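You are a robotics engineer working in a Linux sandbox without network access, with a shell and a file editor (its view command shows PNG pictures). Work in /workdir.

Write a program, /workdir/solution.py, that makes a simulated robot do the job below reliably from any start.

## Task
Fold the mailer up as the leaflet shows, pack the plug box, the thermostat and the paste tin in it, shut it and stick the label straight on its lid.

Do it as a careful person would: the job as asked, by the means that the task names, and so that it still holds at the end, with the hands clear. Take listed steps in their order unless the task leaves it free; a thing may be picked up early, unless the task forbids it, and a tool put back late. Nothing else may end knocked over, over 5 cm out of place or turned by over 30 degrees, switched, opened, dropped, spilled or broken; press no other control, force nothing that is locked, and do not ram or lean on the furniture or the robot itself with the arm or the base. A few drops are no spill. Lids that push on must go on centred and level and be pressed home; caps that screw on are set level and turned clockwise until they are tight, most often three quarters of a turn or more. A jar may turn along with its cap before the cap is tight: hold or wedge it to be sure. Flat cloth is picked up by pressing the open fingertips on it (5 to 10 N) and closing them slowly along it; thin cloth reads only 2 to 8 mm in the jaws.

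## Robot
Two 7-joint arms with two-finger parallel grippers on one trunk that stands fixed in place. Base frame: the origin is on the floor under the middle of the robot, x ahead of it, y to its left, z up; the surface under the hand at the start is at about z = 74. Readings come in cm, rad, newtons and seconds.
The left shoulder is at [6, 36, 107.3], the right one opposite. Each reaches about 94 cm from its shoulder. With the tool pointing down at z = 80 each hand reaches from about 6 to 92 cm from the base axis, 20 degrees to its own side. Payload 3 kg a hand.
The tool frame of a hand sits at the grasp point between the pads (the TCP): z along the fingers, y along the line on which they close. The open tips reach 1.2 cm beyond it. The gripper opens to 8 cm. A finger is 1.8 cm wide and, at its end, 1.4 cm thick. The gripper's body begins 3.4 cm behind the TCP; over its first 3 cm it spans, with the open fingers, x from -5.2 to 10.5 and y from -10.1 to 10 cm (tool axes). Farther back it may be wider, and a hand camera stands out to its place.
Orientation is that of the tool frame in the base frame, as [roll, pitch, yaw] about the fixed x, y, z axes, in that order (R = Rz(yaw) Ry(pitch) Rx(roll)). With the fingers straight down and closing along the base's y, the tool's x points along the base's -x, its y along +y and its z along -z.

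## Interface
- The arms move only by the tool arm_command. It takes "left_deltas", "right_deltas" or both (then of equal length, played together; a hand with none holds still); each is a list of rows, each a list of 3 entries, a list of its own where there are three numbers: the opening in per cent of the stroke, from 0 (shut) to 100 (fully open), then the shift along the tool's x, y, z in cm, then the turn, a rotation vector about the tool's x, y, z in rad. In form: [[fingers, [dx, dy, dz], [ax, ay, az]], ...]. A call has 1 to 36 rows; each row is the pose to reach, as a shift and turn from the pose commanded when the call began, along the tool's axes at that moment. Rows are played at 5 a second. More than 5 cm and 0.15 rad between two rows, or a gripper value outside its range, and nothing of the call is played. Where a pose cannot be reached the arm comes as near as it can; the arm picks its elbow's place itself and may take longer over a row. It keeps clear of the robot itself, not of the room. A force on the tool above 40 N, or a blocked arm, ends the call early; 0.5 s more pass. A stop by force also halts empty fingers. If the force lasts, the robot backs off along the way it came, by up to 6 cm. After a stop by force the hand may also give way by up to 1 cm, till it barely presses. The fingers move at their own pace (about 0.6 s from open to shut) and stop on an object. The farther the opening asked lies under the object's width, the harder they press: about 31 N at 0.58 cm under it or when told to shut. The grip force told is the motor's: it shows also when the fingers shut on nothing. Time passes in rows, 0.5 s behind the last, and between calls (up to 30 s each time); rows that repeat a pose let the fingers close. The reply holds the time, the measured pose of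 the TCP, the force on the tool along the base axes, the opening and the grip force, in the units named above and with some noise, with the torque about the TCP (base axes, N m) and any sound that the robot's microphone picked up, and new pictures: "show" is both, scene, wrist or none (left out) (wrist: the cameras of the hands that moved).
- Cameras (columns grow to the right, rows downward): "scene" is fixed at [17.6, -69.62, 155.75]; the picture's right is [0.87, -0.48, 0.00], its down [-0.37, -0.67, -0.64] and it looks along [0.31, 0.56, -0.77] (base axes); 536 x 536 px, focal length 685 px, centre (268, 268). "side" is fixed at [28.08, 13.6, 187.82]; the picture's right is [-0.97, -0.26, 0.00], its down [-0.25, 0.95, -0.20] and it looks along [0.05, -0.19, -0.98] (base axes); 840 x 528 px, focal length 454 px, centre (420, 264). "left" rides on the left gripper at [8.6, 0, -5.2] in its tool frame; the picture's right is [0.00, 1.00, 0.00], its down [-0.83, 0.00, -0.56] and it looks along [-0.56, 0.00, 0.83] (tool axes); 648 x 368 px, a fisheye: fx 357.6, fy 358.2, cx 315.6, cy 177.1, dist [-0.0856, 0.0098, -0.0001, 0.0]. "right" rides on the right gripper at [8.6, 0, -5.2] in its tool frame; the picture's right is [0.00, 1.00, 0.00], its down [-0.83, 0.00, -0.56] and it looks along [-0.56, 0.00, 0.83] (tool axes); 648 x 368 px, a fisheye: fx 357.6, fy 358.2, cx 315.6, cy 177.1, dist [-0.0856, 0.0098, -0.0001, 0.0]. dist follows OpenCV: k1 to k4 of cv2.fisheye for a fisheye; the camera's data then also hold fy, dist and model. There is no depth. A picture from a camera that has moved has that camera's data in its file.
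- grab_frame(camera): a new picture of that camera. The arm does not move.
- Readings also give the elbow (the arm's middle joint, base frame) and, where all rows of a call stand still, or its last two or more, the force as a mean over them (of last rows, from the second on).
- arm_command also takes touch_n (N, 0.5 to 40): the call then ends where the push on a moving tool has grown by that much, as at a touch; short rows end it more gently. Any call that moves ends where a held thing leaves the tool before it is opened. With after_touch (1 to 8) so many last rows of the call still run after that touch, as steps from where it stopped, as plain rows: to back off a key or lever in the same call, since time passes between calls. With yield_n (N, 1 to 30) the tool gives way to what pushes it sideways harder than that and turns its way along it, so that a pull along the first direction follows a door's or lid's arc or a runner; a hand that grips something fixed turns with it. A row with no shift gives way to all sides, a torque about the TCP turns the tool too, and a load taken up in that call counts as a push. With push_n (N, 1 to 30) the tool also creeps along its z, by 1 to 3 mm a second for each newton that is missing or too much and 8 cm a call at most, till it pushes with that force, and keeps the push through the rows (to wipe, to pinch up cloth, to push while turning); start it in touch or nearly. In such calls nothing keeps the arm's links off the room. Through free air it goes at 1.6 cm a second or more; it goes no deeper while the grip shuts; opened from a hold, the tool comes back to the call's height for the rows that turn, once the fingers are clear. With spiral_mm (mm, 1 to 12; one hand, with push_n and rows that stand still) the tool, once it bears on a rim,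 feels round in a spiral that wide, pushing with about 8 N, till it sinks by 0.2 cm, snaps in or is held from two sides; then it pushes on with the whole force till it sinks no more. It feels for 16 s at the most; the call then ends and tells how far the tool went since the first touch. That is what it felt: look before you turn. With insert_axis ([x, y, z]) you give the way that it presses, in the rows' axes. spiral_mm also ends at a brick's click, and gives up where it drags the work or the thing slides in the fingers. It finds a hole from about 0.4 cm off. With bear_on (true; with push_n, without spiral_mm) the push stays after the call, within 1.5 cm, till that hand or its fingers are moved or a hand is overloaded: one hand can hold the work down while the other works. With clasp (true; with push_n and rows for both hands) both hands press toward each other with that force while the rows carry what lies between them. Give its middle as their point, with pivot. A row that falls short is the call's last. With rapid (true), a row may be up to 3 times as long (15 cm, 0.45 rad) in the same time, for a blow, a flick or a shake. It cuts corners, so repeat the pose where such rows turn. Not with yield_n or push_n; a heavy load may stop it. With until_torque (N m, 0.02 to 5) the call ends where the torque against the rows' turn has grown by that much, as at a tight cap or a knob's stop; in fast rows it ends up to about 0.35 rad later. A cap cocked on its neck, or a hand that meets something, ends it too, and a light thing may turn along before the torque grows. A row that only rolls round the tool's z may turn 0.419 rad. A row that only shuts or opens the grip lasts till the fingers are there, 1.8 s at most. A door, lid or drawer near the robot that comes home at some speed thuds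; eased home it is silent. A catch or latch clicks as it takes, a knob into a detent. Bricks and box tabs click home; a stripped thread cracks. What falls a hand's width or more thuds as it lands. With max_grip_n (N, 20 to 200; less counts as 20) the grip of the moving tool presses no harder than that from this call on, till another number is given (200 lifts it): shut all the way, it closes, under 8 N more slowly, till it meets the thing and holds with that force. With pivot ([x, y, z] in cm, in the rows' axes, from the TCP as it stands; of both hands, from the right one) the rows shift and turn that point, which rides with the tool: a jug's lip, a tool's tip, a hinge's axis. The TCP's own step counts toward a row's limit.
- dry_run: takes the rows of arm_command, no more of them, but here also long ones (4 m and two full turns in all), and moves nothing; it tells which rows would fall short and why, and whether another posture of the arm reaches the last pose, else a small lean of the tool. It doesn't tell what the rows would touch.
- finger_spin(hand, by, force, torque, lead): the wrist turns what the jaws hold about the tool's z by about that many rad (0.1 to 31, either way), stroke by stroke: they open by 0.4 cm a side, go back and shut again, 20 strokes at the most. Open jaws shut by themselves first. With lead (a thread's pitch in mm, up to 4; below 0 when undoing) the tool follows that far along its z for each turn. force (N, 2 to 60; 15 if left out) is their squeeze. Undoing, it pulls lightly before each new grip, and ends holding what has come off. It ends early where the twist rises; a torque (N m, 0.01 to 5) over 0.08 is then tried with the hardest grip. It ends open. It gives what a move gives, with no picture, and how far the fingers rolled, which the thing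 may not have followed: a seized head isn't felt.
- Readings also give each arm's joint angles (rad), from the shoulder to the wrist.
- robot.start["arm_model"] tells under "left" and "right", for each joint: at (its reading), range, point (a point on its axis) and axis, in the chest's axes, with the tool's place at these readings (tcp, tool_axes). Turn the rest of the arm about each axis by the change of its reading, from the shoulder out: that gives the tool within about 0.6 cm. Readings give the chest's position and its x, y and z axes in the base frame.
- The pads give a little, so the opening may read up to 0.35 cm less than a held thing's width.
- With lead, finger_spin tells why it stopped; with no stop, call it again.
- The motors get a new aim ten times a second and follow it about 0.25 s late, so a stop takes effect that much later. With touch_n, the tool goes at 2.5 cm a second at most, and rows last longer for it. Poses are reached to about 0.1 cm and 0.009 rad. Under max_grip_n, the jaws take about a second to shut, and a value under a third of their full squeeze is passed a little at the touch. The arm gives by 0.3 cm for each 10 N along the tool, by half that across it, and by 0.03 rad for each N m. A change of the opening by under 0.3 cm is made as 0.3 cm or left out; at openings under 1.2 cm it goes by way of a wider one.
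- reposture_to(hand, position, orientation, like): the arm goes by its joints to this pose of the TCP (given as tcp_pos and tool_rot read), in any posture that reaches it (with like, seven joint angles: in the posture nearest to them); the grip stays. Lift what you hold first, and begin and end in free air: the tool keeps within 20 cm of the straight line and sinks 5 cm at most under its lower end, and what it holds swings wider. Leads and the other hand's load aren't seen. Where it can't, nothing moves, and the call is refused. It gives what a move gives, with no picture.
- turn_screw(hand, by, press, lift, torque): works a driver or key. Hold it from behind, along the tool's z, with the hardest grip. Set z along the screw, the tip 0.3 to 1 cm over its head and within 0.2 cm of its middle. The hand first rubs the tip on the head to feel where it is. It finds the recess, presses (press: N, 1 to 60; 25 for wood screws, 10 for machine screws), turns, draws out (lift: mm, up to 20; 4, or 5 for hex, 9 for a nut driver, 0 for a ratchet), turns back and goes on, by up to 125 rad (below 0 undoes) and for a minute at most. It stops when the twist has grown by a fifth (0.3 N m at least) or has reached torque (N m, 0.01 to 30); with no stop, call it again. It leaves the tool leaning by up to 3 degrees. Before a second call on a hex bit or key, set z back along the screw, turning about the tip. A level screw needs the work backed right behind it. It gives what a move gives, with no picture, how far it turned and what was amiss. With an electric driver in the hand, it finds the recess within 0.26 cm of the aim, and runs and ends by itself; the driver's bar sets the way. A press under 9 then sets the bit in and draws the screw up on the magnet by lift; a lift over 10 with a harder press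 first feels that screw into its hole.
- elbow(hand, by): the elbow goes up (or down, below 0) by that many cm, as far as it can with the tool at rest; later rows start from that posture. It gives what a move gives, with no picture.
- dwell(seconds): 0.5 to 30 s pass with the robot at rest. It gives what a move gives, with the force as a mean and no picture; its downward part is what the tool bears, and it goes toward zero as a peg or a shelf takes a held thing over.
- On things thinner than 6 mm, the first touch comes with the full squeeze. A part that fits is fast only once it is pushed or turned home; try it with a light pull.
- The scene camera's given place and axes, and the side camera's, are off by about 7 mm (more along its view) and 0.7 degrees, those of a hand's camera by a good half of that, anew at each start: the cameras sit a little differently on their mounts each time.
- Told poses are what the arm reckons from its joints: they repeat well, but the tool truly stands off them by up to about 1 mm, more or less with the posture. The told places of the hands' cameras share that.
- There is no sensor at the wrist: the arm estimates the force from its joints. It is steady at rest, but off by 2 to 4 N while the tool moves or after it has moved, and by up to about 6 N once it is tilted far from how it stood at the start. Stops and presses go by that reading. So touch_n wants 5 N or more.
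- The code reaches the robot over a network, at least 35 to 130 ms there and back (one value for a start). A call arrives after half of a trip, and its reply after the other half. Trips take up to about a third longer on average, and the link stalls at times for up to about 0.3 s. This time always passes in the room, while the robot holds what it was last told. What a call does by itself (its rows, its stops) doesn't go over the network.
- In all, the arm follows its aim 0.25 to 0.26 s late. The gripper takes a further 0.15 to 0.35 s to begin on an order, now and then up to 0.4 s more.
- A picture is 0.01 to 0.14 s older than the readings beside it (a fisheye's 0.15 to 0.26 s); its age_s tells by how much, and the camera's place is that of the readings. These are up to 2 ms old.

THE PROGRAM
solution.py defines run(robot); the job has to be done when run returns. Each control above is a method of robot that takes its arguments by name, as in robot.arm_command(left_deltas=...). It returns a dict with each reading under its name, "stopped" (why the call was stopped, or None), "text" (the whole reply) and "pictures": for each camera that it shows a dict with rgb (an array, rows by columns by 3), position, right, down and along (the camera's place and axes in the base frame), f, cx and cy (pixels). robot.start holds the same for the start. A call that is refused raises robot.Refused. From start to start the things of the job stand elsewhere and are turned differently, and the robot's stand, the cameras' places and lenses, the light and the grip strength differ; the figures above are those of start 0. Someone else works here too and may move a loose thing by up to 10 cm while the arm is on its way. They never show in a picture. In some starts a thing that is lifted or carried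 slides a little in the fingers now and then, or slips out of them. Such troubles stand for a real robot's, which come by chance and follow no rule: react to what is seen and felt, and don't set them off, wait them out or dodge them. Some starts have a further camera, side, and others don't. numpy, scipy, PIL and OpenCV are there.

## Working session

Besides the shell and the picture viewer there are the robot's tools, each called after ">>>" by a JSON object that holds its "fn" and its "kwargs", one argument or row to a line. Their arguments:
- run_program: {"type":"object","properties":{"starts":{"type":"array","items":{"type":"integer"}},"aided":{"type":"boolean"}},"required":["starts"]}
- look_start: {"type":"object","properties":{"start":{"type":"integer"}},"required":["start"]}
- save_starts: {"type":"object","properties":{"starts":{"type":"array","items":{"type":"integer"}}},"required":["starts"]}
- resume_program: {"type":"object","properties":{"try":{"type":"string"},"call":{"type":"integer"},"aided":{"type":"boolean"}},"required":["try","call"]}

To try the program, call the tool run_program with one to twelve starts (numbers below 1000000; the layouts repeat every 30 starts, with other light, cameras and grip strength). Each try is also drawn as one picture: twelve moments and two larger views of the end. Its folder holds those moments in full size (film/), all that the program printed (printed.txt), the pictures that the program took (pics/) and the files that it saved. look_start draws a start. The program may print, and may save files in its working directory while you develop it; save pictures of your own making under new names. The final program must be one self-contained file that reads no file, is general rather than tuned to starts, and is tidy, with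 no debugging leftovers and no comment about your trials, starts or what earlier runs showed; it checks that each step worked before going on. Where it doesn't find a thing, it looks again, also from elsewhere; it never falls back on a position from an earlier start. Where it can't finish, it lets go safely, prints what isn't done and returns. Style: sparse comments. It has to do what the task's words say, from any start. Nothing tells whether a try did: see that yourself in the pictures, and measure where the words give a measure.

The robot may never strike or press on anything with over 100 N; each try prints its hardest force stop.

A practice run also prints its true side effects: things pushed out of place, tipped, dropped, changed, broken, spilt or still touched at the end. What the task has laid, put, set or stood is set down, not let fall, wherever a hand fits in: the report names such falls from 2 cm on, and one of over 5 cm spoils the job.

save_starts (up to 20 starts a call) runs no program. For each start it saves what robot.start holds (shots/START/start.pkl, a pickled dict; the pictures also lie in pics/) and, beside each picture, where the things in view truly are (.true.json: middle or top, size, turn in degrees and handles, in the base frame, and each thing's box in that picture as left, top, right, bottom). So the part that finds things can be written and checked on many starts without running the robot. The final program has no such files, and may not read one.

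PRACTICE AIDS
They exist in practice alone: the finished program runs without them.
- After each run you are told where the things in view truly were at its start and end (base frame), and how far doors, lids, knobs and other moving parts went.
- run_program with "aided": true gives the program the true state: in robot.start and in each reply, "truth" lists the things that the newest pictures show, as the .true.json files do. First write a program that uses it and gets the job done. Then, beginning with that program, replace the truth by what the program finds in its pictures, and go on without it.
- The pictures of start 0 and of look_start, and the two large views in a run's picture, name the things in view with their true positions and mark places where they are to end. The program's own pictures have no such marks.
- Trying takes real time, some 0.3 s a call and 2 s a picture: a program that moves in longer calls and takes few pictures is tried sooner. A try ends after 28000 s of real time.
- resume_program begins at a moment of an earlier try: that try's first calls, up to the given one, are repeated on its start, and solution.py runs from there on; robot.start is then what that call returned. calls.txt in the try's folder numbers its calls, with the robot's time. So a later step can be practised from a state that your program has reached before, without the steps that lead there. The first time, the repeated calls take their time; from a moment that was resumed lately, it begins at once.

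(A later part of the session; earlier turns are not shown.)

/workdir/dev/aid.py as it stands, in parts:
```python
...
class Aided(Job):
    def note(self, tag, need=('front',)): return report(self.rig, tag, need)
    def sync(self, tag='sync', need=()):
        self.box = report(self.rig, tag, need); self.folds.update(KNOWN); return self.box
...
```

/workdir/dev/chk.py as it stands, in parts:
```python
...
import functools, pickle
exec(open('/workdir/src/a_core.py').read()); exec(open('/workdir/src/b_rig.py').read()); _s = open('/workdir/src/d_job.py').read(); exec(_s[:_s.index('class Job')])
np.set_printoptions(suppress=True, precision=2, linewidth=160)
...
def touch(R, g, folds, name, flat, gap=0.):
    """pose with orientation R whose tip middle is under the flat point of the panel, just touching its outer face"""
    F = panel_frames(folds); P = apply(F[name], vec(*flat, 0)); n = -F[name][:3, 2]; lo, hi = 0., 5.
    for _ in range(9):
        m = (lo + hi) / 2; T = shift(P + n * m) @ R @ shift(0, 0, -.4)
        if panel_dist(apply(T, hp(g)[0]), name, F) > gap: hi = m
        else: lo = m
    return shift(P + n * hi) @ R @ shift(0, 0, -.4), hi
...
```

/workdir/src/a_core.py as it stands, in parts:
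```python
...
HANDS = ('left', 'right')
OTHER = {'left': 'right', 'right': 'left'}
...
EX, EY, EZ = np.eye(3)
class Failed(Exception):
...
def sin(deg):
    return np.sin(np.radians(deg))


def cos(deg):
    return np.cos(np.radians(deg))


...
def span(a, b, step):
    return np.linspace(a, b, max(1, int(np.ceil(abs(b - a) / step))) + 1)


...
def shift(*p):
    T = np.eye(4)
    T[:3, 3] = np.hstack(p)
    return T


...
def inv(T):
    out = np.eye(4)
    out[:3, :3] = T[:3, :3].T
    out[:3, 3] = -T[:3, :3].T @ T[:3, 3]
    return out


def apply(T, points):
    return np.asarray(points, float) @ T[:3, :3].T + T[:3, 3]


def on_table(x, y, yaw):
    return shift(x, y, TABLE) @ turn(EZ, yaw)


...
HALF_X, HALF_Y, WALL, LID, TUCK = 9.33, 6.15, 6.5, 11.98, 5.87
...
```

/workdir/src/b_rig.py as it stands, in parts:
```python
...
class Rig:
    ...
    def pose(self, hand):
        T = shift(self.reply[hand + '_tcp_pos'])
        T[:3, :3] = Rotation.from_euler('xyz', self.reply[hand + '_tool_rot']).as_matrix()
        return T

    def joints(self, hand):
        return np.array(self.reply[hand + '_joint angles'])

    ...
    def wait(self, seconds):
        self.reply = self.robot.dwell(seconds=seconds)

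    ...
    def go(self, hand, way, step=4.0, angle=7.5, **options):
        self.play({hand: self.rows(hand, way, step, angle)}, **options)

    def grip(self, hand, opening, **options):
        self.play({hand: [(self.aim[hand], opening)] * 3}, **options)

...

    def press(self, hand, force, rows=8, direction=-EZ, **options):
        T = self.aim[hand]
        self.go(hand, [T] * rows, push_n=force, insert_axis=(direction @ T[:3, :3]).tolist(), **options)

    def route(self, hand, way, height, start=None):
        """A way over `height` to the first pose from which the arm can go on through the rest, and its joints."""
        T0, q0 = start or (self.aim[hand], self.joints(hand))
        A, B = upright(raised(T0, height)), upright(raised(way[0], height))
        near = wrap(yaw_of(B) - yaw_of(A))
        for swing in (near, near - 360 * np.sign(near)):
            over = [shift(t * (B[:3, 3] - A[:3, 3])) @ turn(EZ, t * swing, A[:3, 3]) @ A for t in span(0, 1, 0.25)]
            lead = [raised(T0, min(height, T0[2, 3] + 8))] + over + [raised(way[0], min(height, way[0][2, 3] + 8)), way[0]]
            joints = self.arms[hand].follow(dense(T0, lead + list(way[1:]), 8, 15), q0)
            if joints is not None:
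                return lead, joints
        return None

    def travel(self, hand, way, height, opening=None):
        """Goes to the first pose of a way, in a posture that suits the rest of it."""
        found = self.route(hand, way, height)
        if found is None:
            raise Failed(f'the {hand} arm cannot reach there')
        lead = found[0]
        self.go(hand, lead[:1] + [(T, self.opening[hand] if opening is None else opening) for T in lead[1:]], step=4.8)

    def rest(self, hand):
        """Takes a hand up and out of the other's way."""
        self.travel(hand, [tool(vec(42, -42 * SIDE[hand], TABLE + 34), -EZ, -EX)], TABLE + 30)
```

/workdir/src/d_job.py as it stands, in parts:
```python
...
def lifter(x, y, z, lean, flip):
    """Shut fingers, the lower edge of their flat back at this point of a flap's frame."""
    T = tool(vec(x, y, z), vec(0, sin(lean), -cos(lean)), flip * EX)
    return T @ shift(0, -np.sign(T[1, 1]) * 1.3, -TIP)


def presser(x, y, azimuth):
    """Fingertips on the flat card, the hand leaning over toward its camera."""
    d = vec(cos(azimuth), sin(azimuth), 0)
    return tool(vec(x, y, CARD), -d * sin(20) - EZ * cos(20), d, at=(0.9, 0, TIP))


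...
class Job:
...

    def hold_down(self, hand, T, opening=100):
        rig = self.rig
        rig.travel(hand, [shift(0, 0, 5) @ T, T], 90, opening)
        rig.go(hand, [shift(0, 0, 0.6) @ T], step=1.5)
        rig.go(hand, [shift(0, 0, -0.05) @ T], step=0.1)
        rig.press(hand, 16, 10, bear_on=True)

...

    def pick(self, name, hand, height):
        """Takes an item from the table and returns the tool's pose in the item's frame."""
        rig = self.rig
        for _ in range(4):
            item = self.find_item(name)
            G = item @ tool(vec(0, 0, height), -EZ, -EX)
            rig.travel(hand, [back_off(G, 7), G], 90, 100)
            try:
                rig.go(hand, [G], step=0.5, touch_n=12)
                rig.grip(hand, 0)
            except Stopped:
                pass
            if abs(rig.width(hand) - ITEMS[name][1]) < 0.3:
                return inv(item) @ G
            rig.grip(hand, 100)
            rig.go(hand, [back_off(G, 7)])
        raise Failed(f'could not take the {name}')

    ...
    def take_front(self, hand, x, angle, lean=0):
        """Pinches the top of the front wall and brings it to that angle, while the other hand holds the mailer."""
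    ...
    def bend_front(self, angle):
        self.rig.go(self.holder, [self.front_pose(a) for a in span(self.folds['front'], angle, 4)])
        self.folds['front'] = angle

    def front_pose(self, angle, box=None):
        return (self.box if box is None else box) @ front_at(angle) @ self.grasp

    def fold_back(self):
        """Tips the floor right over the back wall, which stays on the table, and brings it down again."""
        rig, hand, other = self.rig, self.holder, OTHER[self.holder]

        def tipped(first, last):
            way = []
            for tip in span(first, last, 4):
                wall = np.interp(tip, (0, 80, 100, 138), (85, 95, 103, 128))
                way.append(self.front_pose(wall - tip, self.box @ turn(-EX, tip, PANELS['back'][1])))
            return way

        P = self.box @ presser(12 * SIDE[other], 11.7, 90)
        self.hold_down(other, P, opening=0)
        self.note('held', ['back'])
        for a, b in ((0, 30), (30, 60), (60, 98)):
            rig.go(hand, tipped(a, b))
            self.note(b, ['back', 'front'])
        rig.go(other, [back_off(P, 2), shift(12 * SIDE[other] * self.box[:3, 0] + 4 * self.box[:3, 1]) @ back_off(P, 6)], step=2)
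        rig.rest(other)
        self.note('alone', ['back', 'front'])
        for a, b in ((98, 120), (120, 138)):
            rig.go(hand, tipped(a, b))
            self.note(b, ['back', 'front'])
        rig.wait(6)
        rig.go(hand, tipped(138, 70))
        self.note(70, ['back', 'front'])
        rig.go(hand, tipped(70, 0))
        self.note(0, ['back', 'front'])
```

```bash
cd /workdir
python - <<'E'
s=open('/workdir/src/b_rig.py').read()
s=s.replace('''    def grip(self, hand''','''    def touch(self, hand, way, step, force=5):
        """Goes along the way till the hand meets something, and tells whether it did."""
        try:
            self.go(hand, way, step, touch_n=force)
        except Stopped as stop:
            if 'changed by' not in str(stop):
                raise
            return True
        return False

    def push(self, hand, way, force, direction, step=4.0, **options):
        self.go(hand, way, step, push_n=force, insert_axis=(direction @ self.aim[hand][:3, :3]).tolist(), **options)

    def insist(self, action):
        """Repeats a move that a brief jolt has stopped."""
        for _ in range(3):
            try:
                return action()
            except Stopped:
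                pass
        return action()

    def grip(self, hand''')
a=s.index("    def press(self"); b=s.index("    def route")
s=s[:a]+'''    def bear(self, hand, force):
        """Presses straight down, and keeps pressing while the other hand works."""
        self.insist(lambda: self.push(hand, [self.aim[hand]] * 10, force, -EZ, bear_on=True))

'''+s[b:]
open('/workdir/src/b_rig.py','w').write(s)
s=open('/workdir/src/d_job.py').read()
a=s.index("    def hold_down"); b=s.index("    def pick")
s=s[:a]+'''    def hold_down(self, hand, T, force, opening):
        rig = self.rig
        rig.travel(hand, [shift(0, 0, 5) @ T, T], 90, opening)
        rig.go(hand, [shift(0, 0, 0.6) @ T], step=1.5)
        rig.insist(lambda: rig.go(hand, [shift(0, 0, -0.15) @ T], step=0.08))
        rig.bear(hand, force)

    def raise_flap(self, hand, H, length, x, flip):
        """Presses the fingers' back against a flap's edge and takes it up by friction.

        A first low lift leaves the edge off the table, so that the second one holds it higher on the fingers."""
        rig, ahead = self.rig, H[:3, 1]

        def at(y, z, lean=0):
            return H @ lifter(x, y, z, lean, flip)

        def tip():
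            return apply(inv(H) @ rig.pose(hand) @ inv(lifter(0, 0, 0, 0, flip)), (0, 0, 0))[1:]

        def lift(edge, low, first, last, leaning):
            rig.go(hand, [at(edge - 0.6, low + 0.4)], step=0.5)
            rig.go(hand, [at(edge - 0.5, low)], step=0.05)
            if not rig.touch(hand, [at(edge + 0.7, low)], 0.05):
                return None
            rig.push(hand, [at(tip()[0], low - 0.12)], 8, ahead, step=0.04)
            edge, z = tip()
            way = [at(edge + length * (cos(first) - cos(a)), z + length * (sin(a) - sin(first)), leaning * (a - first))
                   for a in span(first, last, 3)[1:]]
            rig.push(hand, way + way[-1:] * 15, 8, ahead)
            self.note(last)
            return edge if (rig.pose(hand)[:3, 3] - way[-1][:3, 3]) @ ahead < 0.6 else None

        edge = -length
        for stage in ((0.02, 0, 27, 0), (0.25, 8, 47, 0.4)):
            for _ in range(6):
                rig.insist(lambda: rig.go(hand, [at(edge - 0.8, tip()[1] + 0.3)], step=0.5))
                try:
                    found = lift(edge, *stage)
                except Stopped:
                    found = None
                    rig.bear(OTHER[hand], 25)
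                if found is not None:
                    edge = found
                    break
            else:
                raise Failed('could not lift the edge of the blank')
        edge += length * cos(8)
        rig.go(hand, [at(edge - 3.5, 4.4, 17), at(edge - 2.0, 5.0, 18)], step=0.4)
        self.note('70')
        rig.wait(3)
        rig.go(hand, [at(edge - 3.5, 4.4, 17), at(-6.5, 4.6, 17), at(-7, 8, 17)], step=1)

'''+s[b:]
s=s.replace("self.hold_down(other, P, opening=0)","self.hold_down(other, P, 15, 0)")
open('/workdir/src/d_job.py','w').write(s)
E
cat > dev/g2.py <<'E'

def run(robot):
    J = Aided(robot); rig = J.rig; B = J.sync(); x = 2.8; H = B @ shift(0, -HALF_Y, 0)
    rig.travel('right', [H @ lifter(x, -7.1, 4, 0, 1)], 90, 0)
    J.hold_down('left', B @ presser(-2, 3, 120), 25, 100); print(rig.reply['text'][:300], list(rig.reply))
    J.raise_flap('right', H, WALL, x, 1); B = J.sync()
    J.take_front('right', 6.5, 72); J.note('pinch'); print(rig.joints('right'))
    rig.go('left', [shift(0, 0, 8) @ rig.aim['left']]); rig.rest('left'); J.bend_front(85)
    for h in HANDS: print('offset', h, rig.pose(h)[:3, 3] - rig.aim[h][:3, 3])
    C = on_table(51, 10, -108)
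    rig.go('right', [shift(0, 0, .5) @ J.front_pose(85), shift(0, 0, .5) @ J.front_pose(85, C), J.front_pose(85, C)], step=1.5, angle=4); J.box = C; J.note('slid')
    J.fold_back()
E
./mk g2
```

```text
(no output)
```

>>> {"fn": "resume_program", "kwargs": {
  "try": "030_start15",
  "call": 26,
  "aided": true
}}

```text
start 15: the program crashed; ended at 160 s after 48 calls; force stops 1, the hardest at 40 N; side effects: order box front is still touched; order box left back ear is still touched; picture: runs/040_start15/film.png
truly, at the start (base frame, cm): mailer middle [54.0, -5.3, 74.1], turned -83.0 degrees; plug box middle [47.8, 32.7, 74.9], turned -22.0 degrees; mailer inside top [54.4, -5.3, 74.3], turned -83.0 degrees; thermostat middle [82.0, 23.6, 76.2], turned 160.0 degrees; paste tin middle [58.5, 25.8, 75.2], turned 167.0 degrees; label middle [64.7, -35.7, 81.5], turned -121.0 degrees; label feeder middle [66.9, -37.0, 77.7], turned -121.0 degrees; mailer left inner wall middle [51.6, 14.3, 74.1], turned to 0.0 degrees (shut 90.0, open 0.0); mailer right inner wall middle [56.4, -24.9, 74.1], turned to 0.0 degrees (shut 90.0, open 0.0); mailer right wall top middle [56.0, -21.4, 74.1], turned to 0.0 degrees (shut 90.0, open 0.0); mailer right outer wall middle [55.5, -17.8, 74.1], turned to 0.0 degrees (shut 90.0, open 0.0); mailer right back ear middle [64.6, -15.9, 74.1], turned to 0.0 degrees (shut 90.0, open 0.0); mailer left wall top middle [52.1, 10.8, 74.1], turned to 0.0 degrees (shut 90.0, open 0.0); mailer left outer wall middle [52.5, 7.2, 74.1], turned to 0.0 degrees (shut 90.0, open 0.0); mailer right front ear middle [46.2, -18.1, 74.1], turned to -0.0 degrees (shut 90.0, open 0.0); mailer right lid wing middle [73.9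, -13.6, 74.1], turned to 0.0 degrees (shut 90.0, open 0.0)
truly, at the end (base frame, cm): mailer middle [51.3, 10.0, 74.2], turned -108.0 degrees; plug box middle [46.0, 54.0, 74.9], turned 0.0 degrees; mailer inside top [51.6, 9.9, 74.4], turned -108.0 degrees; thermostat middle [66.0, 54.0, 76.2], turned 160.0 degrees; paste tin middle [57.0, 54.0, 75.2], turned 167.0 degrees; label middle [64.7, -35.7, 81.5], turned -121.0 degrees; mailer left back ear middle [63.7, 18.3, 74.2], turned to -0.0 degrees (shut 90.0, open 0.0); mailer right front ear middle [41.5, 0.8, 77.4], turned to -0.0 degrees (shut 90.0, open 0.0); mailer front wall middle [45.1, 12.0, 77.5], turned to 83.4 degrees (shut 90.0, open 0.0); mailer left lid wing middle [72.3, 14.3, 74.2], turned to 0.2 degrees (shut 90.0, open 0.0); mailer right outer wall middle [47.4, -2.0, 74.2], turned to 0.1 degrees (shut 90.0, open 0.0); mailer left outer wall middle [55.1, 22.0, 74.2], turned to 0.0 degrees (shut 90.0, open 0.0); mailer left wall top middle [56.2, 25.4, 74.2], turned to -0.0 degrees (shut 90.0, open 0.0); mailer back wall middle [60.2, 7.1, 74.2], turned to 0.7 degrees (shut 90.0, open 0.0); mailer right wall top middle [46.3, -5.4, 74.2], turned to -0.0 degrees (shut 90.0, open 0.0); mailer left inner wall middle [57.3, 28.8, 74.2], turned to -0.0 degrees (shut 90.0, open 0.0)
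truly, parts that move: mailer left inner wall turns from 90 (shut) to 0 (open) degrees: 0 at the start, 0 to 0 on the way, -0 at the end; mailer right inner wall turns from 90 (shut) to 0 (open) degrees: 0 at the start, 0 to 0 on the way, -0 at the end; mailer right wall top turns from 90 (shut) to 0 (open) degrees: 0 at the start, 0 to 0 on the way, -0 at the end; mailer right outer wall turns from 90 (shut) to 0 (open) degrees: 0 at the start, 0 to 0.1 on the way, 0.1 at the end; mailer right back ear turns from 90 (shut) to 0 (open) degrees: 0 at the start, 0 to 0.3 on the way, 0.3 at the end; mailer left wall top turns from 90 (shut) to 0 (open) degrees: 0 at the start, 0 to 0 on the way, -0 at the end; mailer left outer wall turns from 90 (shut) to 0 (open) degrees: 0 at the start, 0 to 0 on the way, 0 at the end; mailer right front ear turns from 90 (shut) to 0 (open) degrees: -0 at the start, -0 to -0 on the way, -0 at the end
t_tool_rot', 'right_wrist_force', 'right_mean force', 'right_torque', 'right_grip_width', 'right_grasp_force', 'right_joint angles', 'right_elbow', "left joints allow a turn about the tool's z of", 'chest position', 'chest axes', 'truth', 'pictures']
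27: box [54.3 -5.4] -82.5 z-0.05 t0 |front=2 | l [-1.71  2.69  1.7 ] F[ 0 -3 24] w7.98 | r [  2.6  -11.67   4.  ] F[-2 -1  0] w0.00
27: box [54.4 -5.4] -82.5 z-0.05 t0 |front=27 | l [-1.72  2.64  1.69] F[ 1 -2 25] w7.98 | r [  2.55 -13.2    3.97] F[ 0 -8  0] w0.00
47: box [54.4 -5.4] -82.5 z-0.05 t0 |front=48 | l [-1.74  2.64  1.69] F[ 1 -1 25] w7.98 | r [  2.49 -11.89   4.98] F[ 0 -8  3] w0.00
70: box [54.4 -5.4] -82.5 z-0.05 t0 |front=72 | l [-1.74  2.65  1.69] F[ 1 -1 26] w7.98 | r [ 2.5  -9.56  5.69] F[ 0 -5  1] w0.00
sync: box [54.4 -5.4] -82.5 z-0.05 t0 |front=38 | l [-1.74  2.65  1.69] F[ 1 -1 25] w7.98 | r [  2.49 -14.95   8.68] F[-1 -2  0] w0.00
pinch: box [54.4 -5.4] -82.5 z-0.05 t0 |front=72 | l [-1.73  2.65  1.69] F[ 1 -1 25] w7.98 | r [ 6.52 -7.85  5.59] F[-2 -5  0] w0.28
[ 0.92  0.41 -0.43  2.6  -0.35 -0.13 -0.81]
offset left [ 0.37  0.34 -1.33]
offset right [ 0.22  0.04 -0.11]
slid: box [51.2 10. ] -108.1 z0.05 t1 |front=83 | r [ 6.47 -6.69  5.98] F[ 0 -1  4] w0.28
Traceback (most recent call last):
  File "solution.py", line 625, in run
    J.fold_back()
    ~~~~~~~~~~~^^
  File "solution.py", line 541, in fold_back
    self.hold_down(other, P, 15, 0)
    ~~~~~~~~~~~~~~^^^^^^^^^^^^^^^^^
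  File "solution.py", line 432, in hold_down
    rig.go(hand, [shift(0, 0, 0.6) @ T], step=1.5)
    ~~~~~~^^^^^^^^^^^^^^^^^^^^^^^^^^^^^^^^^^^^^^^^
  File "solution.py", line 331, in go
    self.play({hand: self.rows(hand, way, step, angle)}, **options)
    ~~~~~~~~~^^^^^^^^^^^^^^^^^^^^^^^^^^^^^^^^^^^^^^^^^^^^^^^^^^^^^^
  File "solution.py", line 610, in _logged
    q0 = {h: self.joints(h) for h in rows}; T0 = dict(self.aim); _play(self, rows, **o)
                                                                 ~~~~~^^^^^^^^^^^^^^^^^
  File "solution.py", line 318, in play
    raise Stopped(self.reply['stopped'] or short)
<run_path>.Stopped: stopped in row 3 (left hand): the force on the tool passed its limit at 40 N (the readings are from after the stop); the commanded pose is now the measured one
```

```bash
cd /workdir && ls -la . src dev && cat mk && cat src/a_core.py
```

```text
.:
total 152
drwxr-xr-x  8 agent agent  4096 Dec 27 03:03 .
drwxr-xr-x 22 root  root   4096 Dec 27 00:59 ..
drwxr-xr-x  2 agent agent  4096 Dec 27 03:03 dev
-rw-r--r--  1 agent agent 85378 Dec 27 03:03 log.pkl
-rwxr-xr-x  1 agent agent   232 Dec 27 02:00 mk
drwxr-xr-x  2 agent agent  4096 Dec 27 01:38 pics
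drwxr-xr-x 40 agent agent  4096 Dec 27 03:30 runs
drwxr-xr-x 32 agent agent  4096 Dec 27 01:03 shots
-rw-r--r--  1 agent agent 25836 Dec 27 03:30 solution.py
drwxr-xr-x  2 agent agent  4096 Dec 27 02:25 src
drwxr-xr-x  3 agent agent  4096 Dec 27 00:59 start0

dev:
total 120
drwxr-xr-x 2 agent agent 4096 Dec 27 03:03 .
drwxr-xr-x 8 agent agent 4096 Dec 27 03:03 ..
-rw-r--r-- 1 agent agent 3138 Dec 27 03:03 aid.py
-rw-r--r-- 1 agent agent 5105 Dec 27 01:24 base.py
-rw-r--r-- 1 agent agent 3677 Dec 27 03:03 chk.py
-rw-r--r-- 1 agent agent  996 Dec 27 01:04 e1.py
-rw-r--r-- 1 agent agent 1690 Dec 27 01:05 e2.py
-rw-r--r-- 1 agent agent 1379 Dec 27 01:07 e3.py
-rw-r--r-- 1 agent agent 2039 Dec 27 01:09 e4.py
-rw-r--r-- 1 agent agent 2759 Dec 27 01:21 e5.py
-rw-r--r-- 1 agent agent 1930 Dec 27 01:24 e6.py
-rw-r--r-- 1 agent agent 2130 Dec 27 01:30 e7.py
-rw-r--r-- 1 agent agent 2073 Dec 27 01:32 e8.py
-rw-r--r-- 1 agent agent 2427 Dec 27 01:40 e9.py
-rw-r--r-- 1 agent agent 3195 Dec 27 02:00 f1.py
-rw-r--r-- 1 agent agent 2106 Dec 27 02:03 f2.py
-rw-r--r-- 1 agent agent 1783 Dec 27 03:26 f3.py
-rw-r--r-- 1 agent agent 1412 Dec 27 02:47 f4.py
-rw-r--r-- 1 agent agent 1327 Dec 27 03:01 f5.py
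-rw-r--r-- 1 agent agent 1563 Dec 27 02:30 g1.py
-rw-r--r-- 1 agent agent  792 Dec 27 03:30 g2.py
-rw-r--r-- 1 agent agent 1752 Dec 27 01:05 geo.py
-rw-r--r-- 1 agent agent 1790 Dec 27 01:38 layouts.py
-rw-r--r-- 1 agent agent 2826 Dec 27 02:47 mock.py
-rw-r--r-- 1 agent agent 1219 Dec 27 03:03 s1.py
-rw-r--r-- 1 agent agent  801 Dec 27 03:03 s2.py
-rw-r--r-- 1 agent agent  307 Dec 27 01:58 t1.py
-rw-r--r-- 1 agent agent  833 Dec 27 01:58 t2.py
-rw-r--r-- 1 agent agent 1070 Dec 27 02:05 t3.py

src:
total 36
drwxr-xr-x 2 agent agent 4096 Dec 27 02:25 .
drwxr-xr-x 8 agent agent 4096 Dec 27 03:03 ..
-rw-r--r-- 1 agent agent 8619 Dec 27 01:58 a_core.py
-rw-r--r-- 1 agent agent 6456 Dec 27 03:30 b_rig.py
-rw-r--r-- 1 agent agent 6831 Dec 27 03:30 d_job.py
#!/bin/bash
# mk part [mock args]: builds solution.py from src + dev/aid.py + dev/part.py
cd /workdir; p=$1; shift; cat src/[a-y]_*.py dev/aid.py dev/$p.py > solution.py; [ $# -gt 0 ] && python dev/mock.py "$@" | grep -i mock; true
"""Folds a roll-end mailer, packs it, shuts it and labels it. Lengths in cm, fold angles in degrees."""
import cv2
import numpy as np
from scipy.optimize import least_squares
from scipy.spatial.transform import Rotation

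TABLE = 74.0
TIP = 1.22
HANDS = ('left', 'right')
OTHER = {'left': 'right', 'right': 'left'}
SIDE = {'left': -1, 'right': 1}
EX, EY, EZ = np.eye(3)


class Failed(Exception):
    pass


# ---------------------------------------------------------------- geometry

def vec(*a):
    return np.array(a, float)


def unit(v):
    return np.asarray(v, float) / np.linalg.norm(v)


def sin(deg):
    return np.sin(np.radians(deg))


def cos(deg):
    return np.cos(np.radians(deg))


def wrap(deg, period=360):
    return (deg + period / 2) % period - period / 2


def span(a, b, step):
    return np.linspace(a, b, max(1, int(np.ceil(abs(b - a) / step))) + 1)


def rotvec(T):
    return Rotation.from_matrix(T[:3, :3]).as_rotvec()


def shift(*p):
    T = np.eye(4)
    T[:3, 3] = np.hstack(p)
    return T


def turn(axis, deg, about=(0, 0, 0)):
    T = np.eye(4)
    T[:3, :3] = cv2.Rodrigues(unit(axis) * np.radians(deg))[0]
    T[:3, 3] = about - T[:3, :3] @ about
    return T


def inv(T):
    out = np.eye(4)
    out[:3, :3] = T[:3, :3].T
    out[:3, 3] = -T[:3, :3].T @ T[:3, 3]
    return out


def apply(T, points):
    return np.asarray(points, float) @ T[:3, :3].T + T[:3, 3]


def on_table(x, y, yaw):
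    return shift(x, y, TABLE) @ turn(EZ, yaw)


def yaw_of(T):
    return np.degrees(np.arctan2(T[1, 0], T[0, 0]))


def tool(point, z, x, at=(0, 0, 0)):
    """The tool pose with these z and x axes that puts its own point `at` on `point`."""
    z = unit(z)
    x = unit(x - z * np.dot(x, z))
    T = np.eye(4)
    T[:3, :3] = np.column_stack([x, np.cross(z, x), z])
    T[:3, 3] = point - T[:3, :3] @ at
    return T


def between(A, B, step=4.0, angle=8.0):
    """Poses on the straight way from A (left out) to B."""
    r, d = rotvec(inv(A) @ B), B[:3, 3] - A[:3, 3]
    n = max(1, int(np.ceil(max(np.linalg.norm(d) / step, np.degrees(np.linalg.norm(r)) / angle) - 1e-6)))
    out = []
    for k in range(1, n + 1):
        T = shift(d * k / n) @ A
        T[:3, :3] = A[:3, :3] @ cv2.Rodrigues(r * k / n)[0]
        out.append(T)
    return out


def mirrored(T, s):
    """A tool pose for the mailer's right side (s = 1) or its mirror image on the left (s = -1)."""
    return np.diag([s, 1, 1, 1.0]) @ T @ np.diag([1, s, 1, 1.0])


# ---------------------------------------------------------------- the mailer
# Its frame: origin on the table under the floor's middle, x along the walls with the ears, y toward the lid.

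CARD = 0.3
HALF_X, HALF_Y, WALL, LID, TUCK = 9.33, 6.15, 6.5, 11.98, 5.87


def _panels():
    def both(half):
        return half + [(-x, y) for x, y in half[::-1]]

    ear = [(9, 6.5), (14.7, 6.5), (14.7, 10.9), (12, 12.35), (9, 12.4)]
    wing = [(8.22, 12.95), (10.3, 13.35), (12.2, 14.6), (13.5, 16.4), (13.9, 18.3), (13.9, 22), (8.22, 23.9)]
    table = {
        'floor': (None, (0, 0), EX, both([(HALF_X, -HALF_Y), (HALF_X, HALF_Y)])),
        'front': ('floor', (0, -HALF_Y), -EX, both([(9, -12.65), (9, -HALF_Y)])),
        'back': ('floor', (0, HALF_Y), EX, both([(9, HALF_Y), (9, 12.65)])),
        'lid': ('back', (0, 12.65), EX, both([(8.22, 12.65), (8.22, 24.63)])),
        'tuck': ('lid', (0, 24.63), EX, both([(7.8, 24.63), (7.8, 28.3), (7.2, 29.8), (5.7, 30.5)])),
    }
    for side, s in SIDE.items():
        for name, parent, x, outline in (
                ('front ear', 'front', 9, [(x, -y) for x, y in ear]),
                ('back ear', 'back', 9, ear),
                ('wing', 'lid', 8.22, wing),
                ('outer', 'floor', HALF_X, [(HALF_X, -6.15), (15.83, -6.15), (15.83, 6.15), (HALF_X, 6.15)]),
                ('top', side + ' outer', 15.83, [(15.83, -6.15), (16.52, -6.15), (16.52, 6.15), (15.83, 6.15)]),
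                ('inner', side + ' top', 16.52, [(16.52, -5.8), (22.9, -5.8), (22.9, 5.8), (16.52, 5.8)])):
            table[f'{side} {name}'] = (parent, (s * x, 0), -s * EY, [(s * x, y) for x, y in outline])
    return {name: (parent, vec(*hinge, CARD / 2), axis, np.array([(x, y, CARD / 2) for x, y in outline]))
            for name, (parent, hinge, axis, outline) in table.items()}


PANELS = _panels()


def panel_frames(folds):
    """For each panel the motion that takes it from the flat blank to its folded place."""
    frames = {None: np.eye(4)}
    for name, (parent, hinge, axis, _) in PANELS.items():
        frames[name] = frames[parent] @ turn(axis, folds.get(name, 0), hinge)
    del frames[None]
    return frames


# ---------------------------------------------------------------- the arms

class Arm:
    """Kinematics of one arm, to tell beforehand which ways it can go."""

    def __init__(self, start, hand):
        model = start['arm_model'][hand]
        chest = shift(start['chest position'])
        chest[:3, :3] = np.array(start['chest axes']).T
        self.q0 = np.array(model['at'])
        self.low, self.high = np.array(model['range']).T
        self.points = apply(chest, model['point'])
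        self.axes = np.array(model['axis']) @ chest[:3, :3].T
        self.tool0 = chest @ shift(model['tcp'])
        self.tool0[:3, :3] = chest[:3, :3] @ np.array(model['tool_axes']).T
        self.inward = SIDE[hand] * np.sign(self.axes[5, 1])

    def forward(self, q):
        T, points, axes = np.eye(4), np.empty((7, 3)), np.empty((7, 3))
        for i in range(7):
            points[i], axes[i] = apply(T, self.points[i]), T[:3, :3] @ self.axes[i]
            T = T @ turn(self.axes[i], np.degrees(q[i] - self.q0[i]), self.points[i])
        return T @ self.tool0, points, axes

    def solve(self, goal, q):
        """Joint angles near q that reach the goal, or None."""
        low, high = self.low + 0.04, self.high - 0.04
        for _ in range(25):
            T, points, axes = self.forward(q)
            error = np.r_[(goal[:3, 3] - T[:3, 3]) / 30, rotvec(goal @ inv(T))]
            if np.abs(error).max() < 0.002:
                return q
            J = np.vstack([np.cross(axes, T[:3, 3] - points).T / 30, axes.T])
            free = np.ones(7)
            for _ in range(2):
                Jf = J * free
                step = Jf.T @ np.linalg.solve(Jf @ Jf.T + 1e-3 * np.eye(6), error)
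                free = free * ~((q + step < low) | (q + step > high))
            q = np.clip(q + step * min(1, 0.3 / (np.abs(step).max() + 1e-9)), low, high)
        return None

    def follow(self, poses, q):
        """Joint angles along a dense way, or None."""
        out = []
        for T in poses:
            q = self.solve(T, q)
            if q is None:
                return None
            out.append(q)
        return out

    def balls(self, q):
        """Spheres (x, y, z, r) round the arm, from the elbow to the flange."""
        T, points, axes = self.forward(q)
        elbow, wrist, cover = points[3], points[4], axes[5] * self.inward
        ahead = unit(np.sign(axes[4] @ (wrist - elbow)) * axes[4])
        out = [(*elbow, 8.5), (*(elbow + points[1]) / 2, 8)]
        out += [(*(wrist - ahead * d), 6.2) for d in (0, 20, 26, 32, 38)]
        out += [(*(wrist - ahead * d + cover * c), 5) for d, c in ((0, 7.5), (7, 8), (14, 6.5), (20, 4))]
        out += [(*apply(T, (0, 0, -d)), 5) for d in (13, 17, 21, 25)]
        return np.array(out)


def hand_boxes(opening):
    """Boxes (low corner, high corner) round the gripper in its tool frame; the fingers come first."""
    g = opening / 25
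    fingers = [((-0.9, g, -0.55), (0.9, g + 1.45, TIP)), ((-1.05, g, -1.5), (1.05, g + 2.05, -0.55)),
               ((-1.05, g, -3.4), (1.05, g + 2.65, -1.5))]
    fingers += [((a[0], -b[1], a[2]), (b[0], -a[1], b[2])) for a, b in fingers]
    return np.array(fingers + [((-2, -10.2, -5), (2, 10.2, -3.4)), ((-3.1, -10.2, -10.4), (3.1, 10.2, -5)),
                               ((-5.2, -1.5, -9), (-2, 1.5, -5.3)), ((7, -1.4, -7.6), (10.5, 1.4, -4)),
                               ((3, -0.7, -9.6), (7.5, 0.7, -6.6))])


def box_points(boxes, gap):
    out = []
    for low, high in boxes:
        grid = np.stack(np.meshgrid(*[span(a, b, gap) for a, b in zip(low, high)]), -1).reshape(-1, 3)
        out.append(grid[((grid == low) | (grid == high)).any(1)])
    return np.vstack(out)


def box_distance(points, boxes):
    """Signed distance of each point from the nearest box."""
    d = np.maximum(boxes[:, 0] - points[:, None], points[:, None] - boxes[:, 1])
    return (np.linalg.norm(np.maximum(d, 0), axis=2) + np.minimum(d.max(2), 0)).min(1)
```

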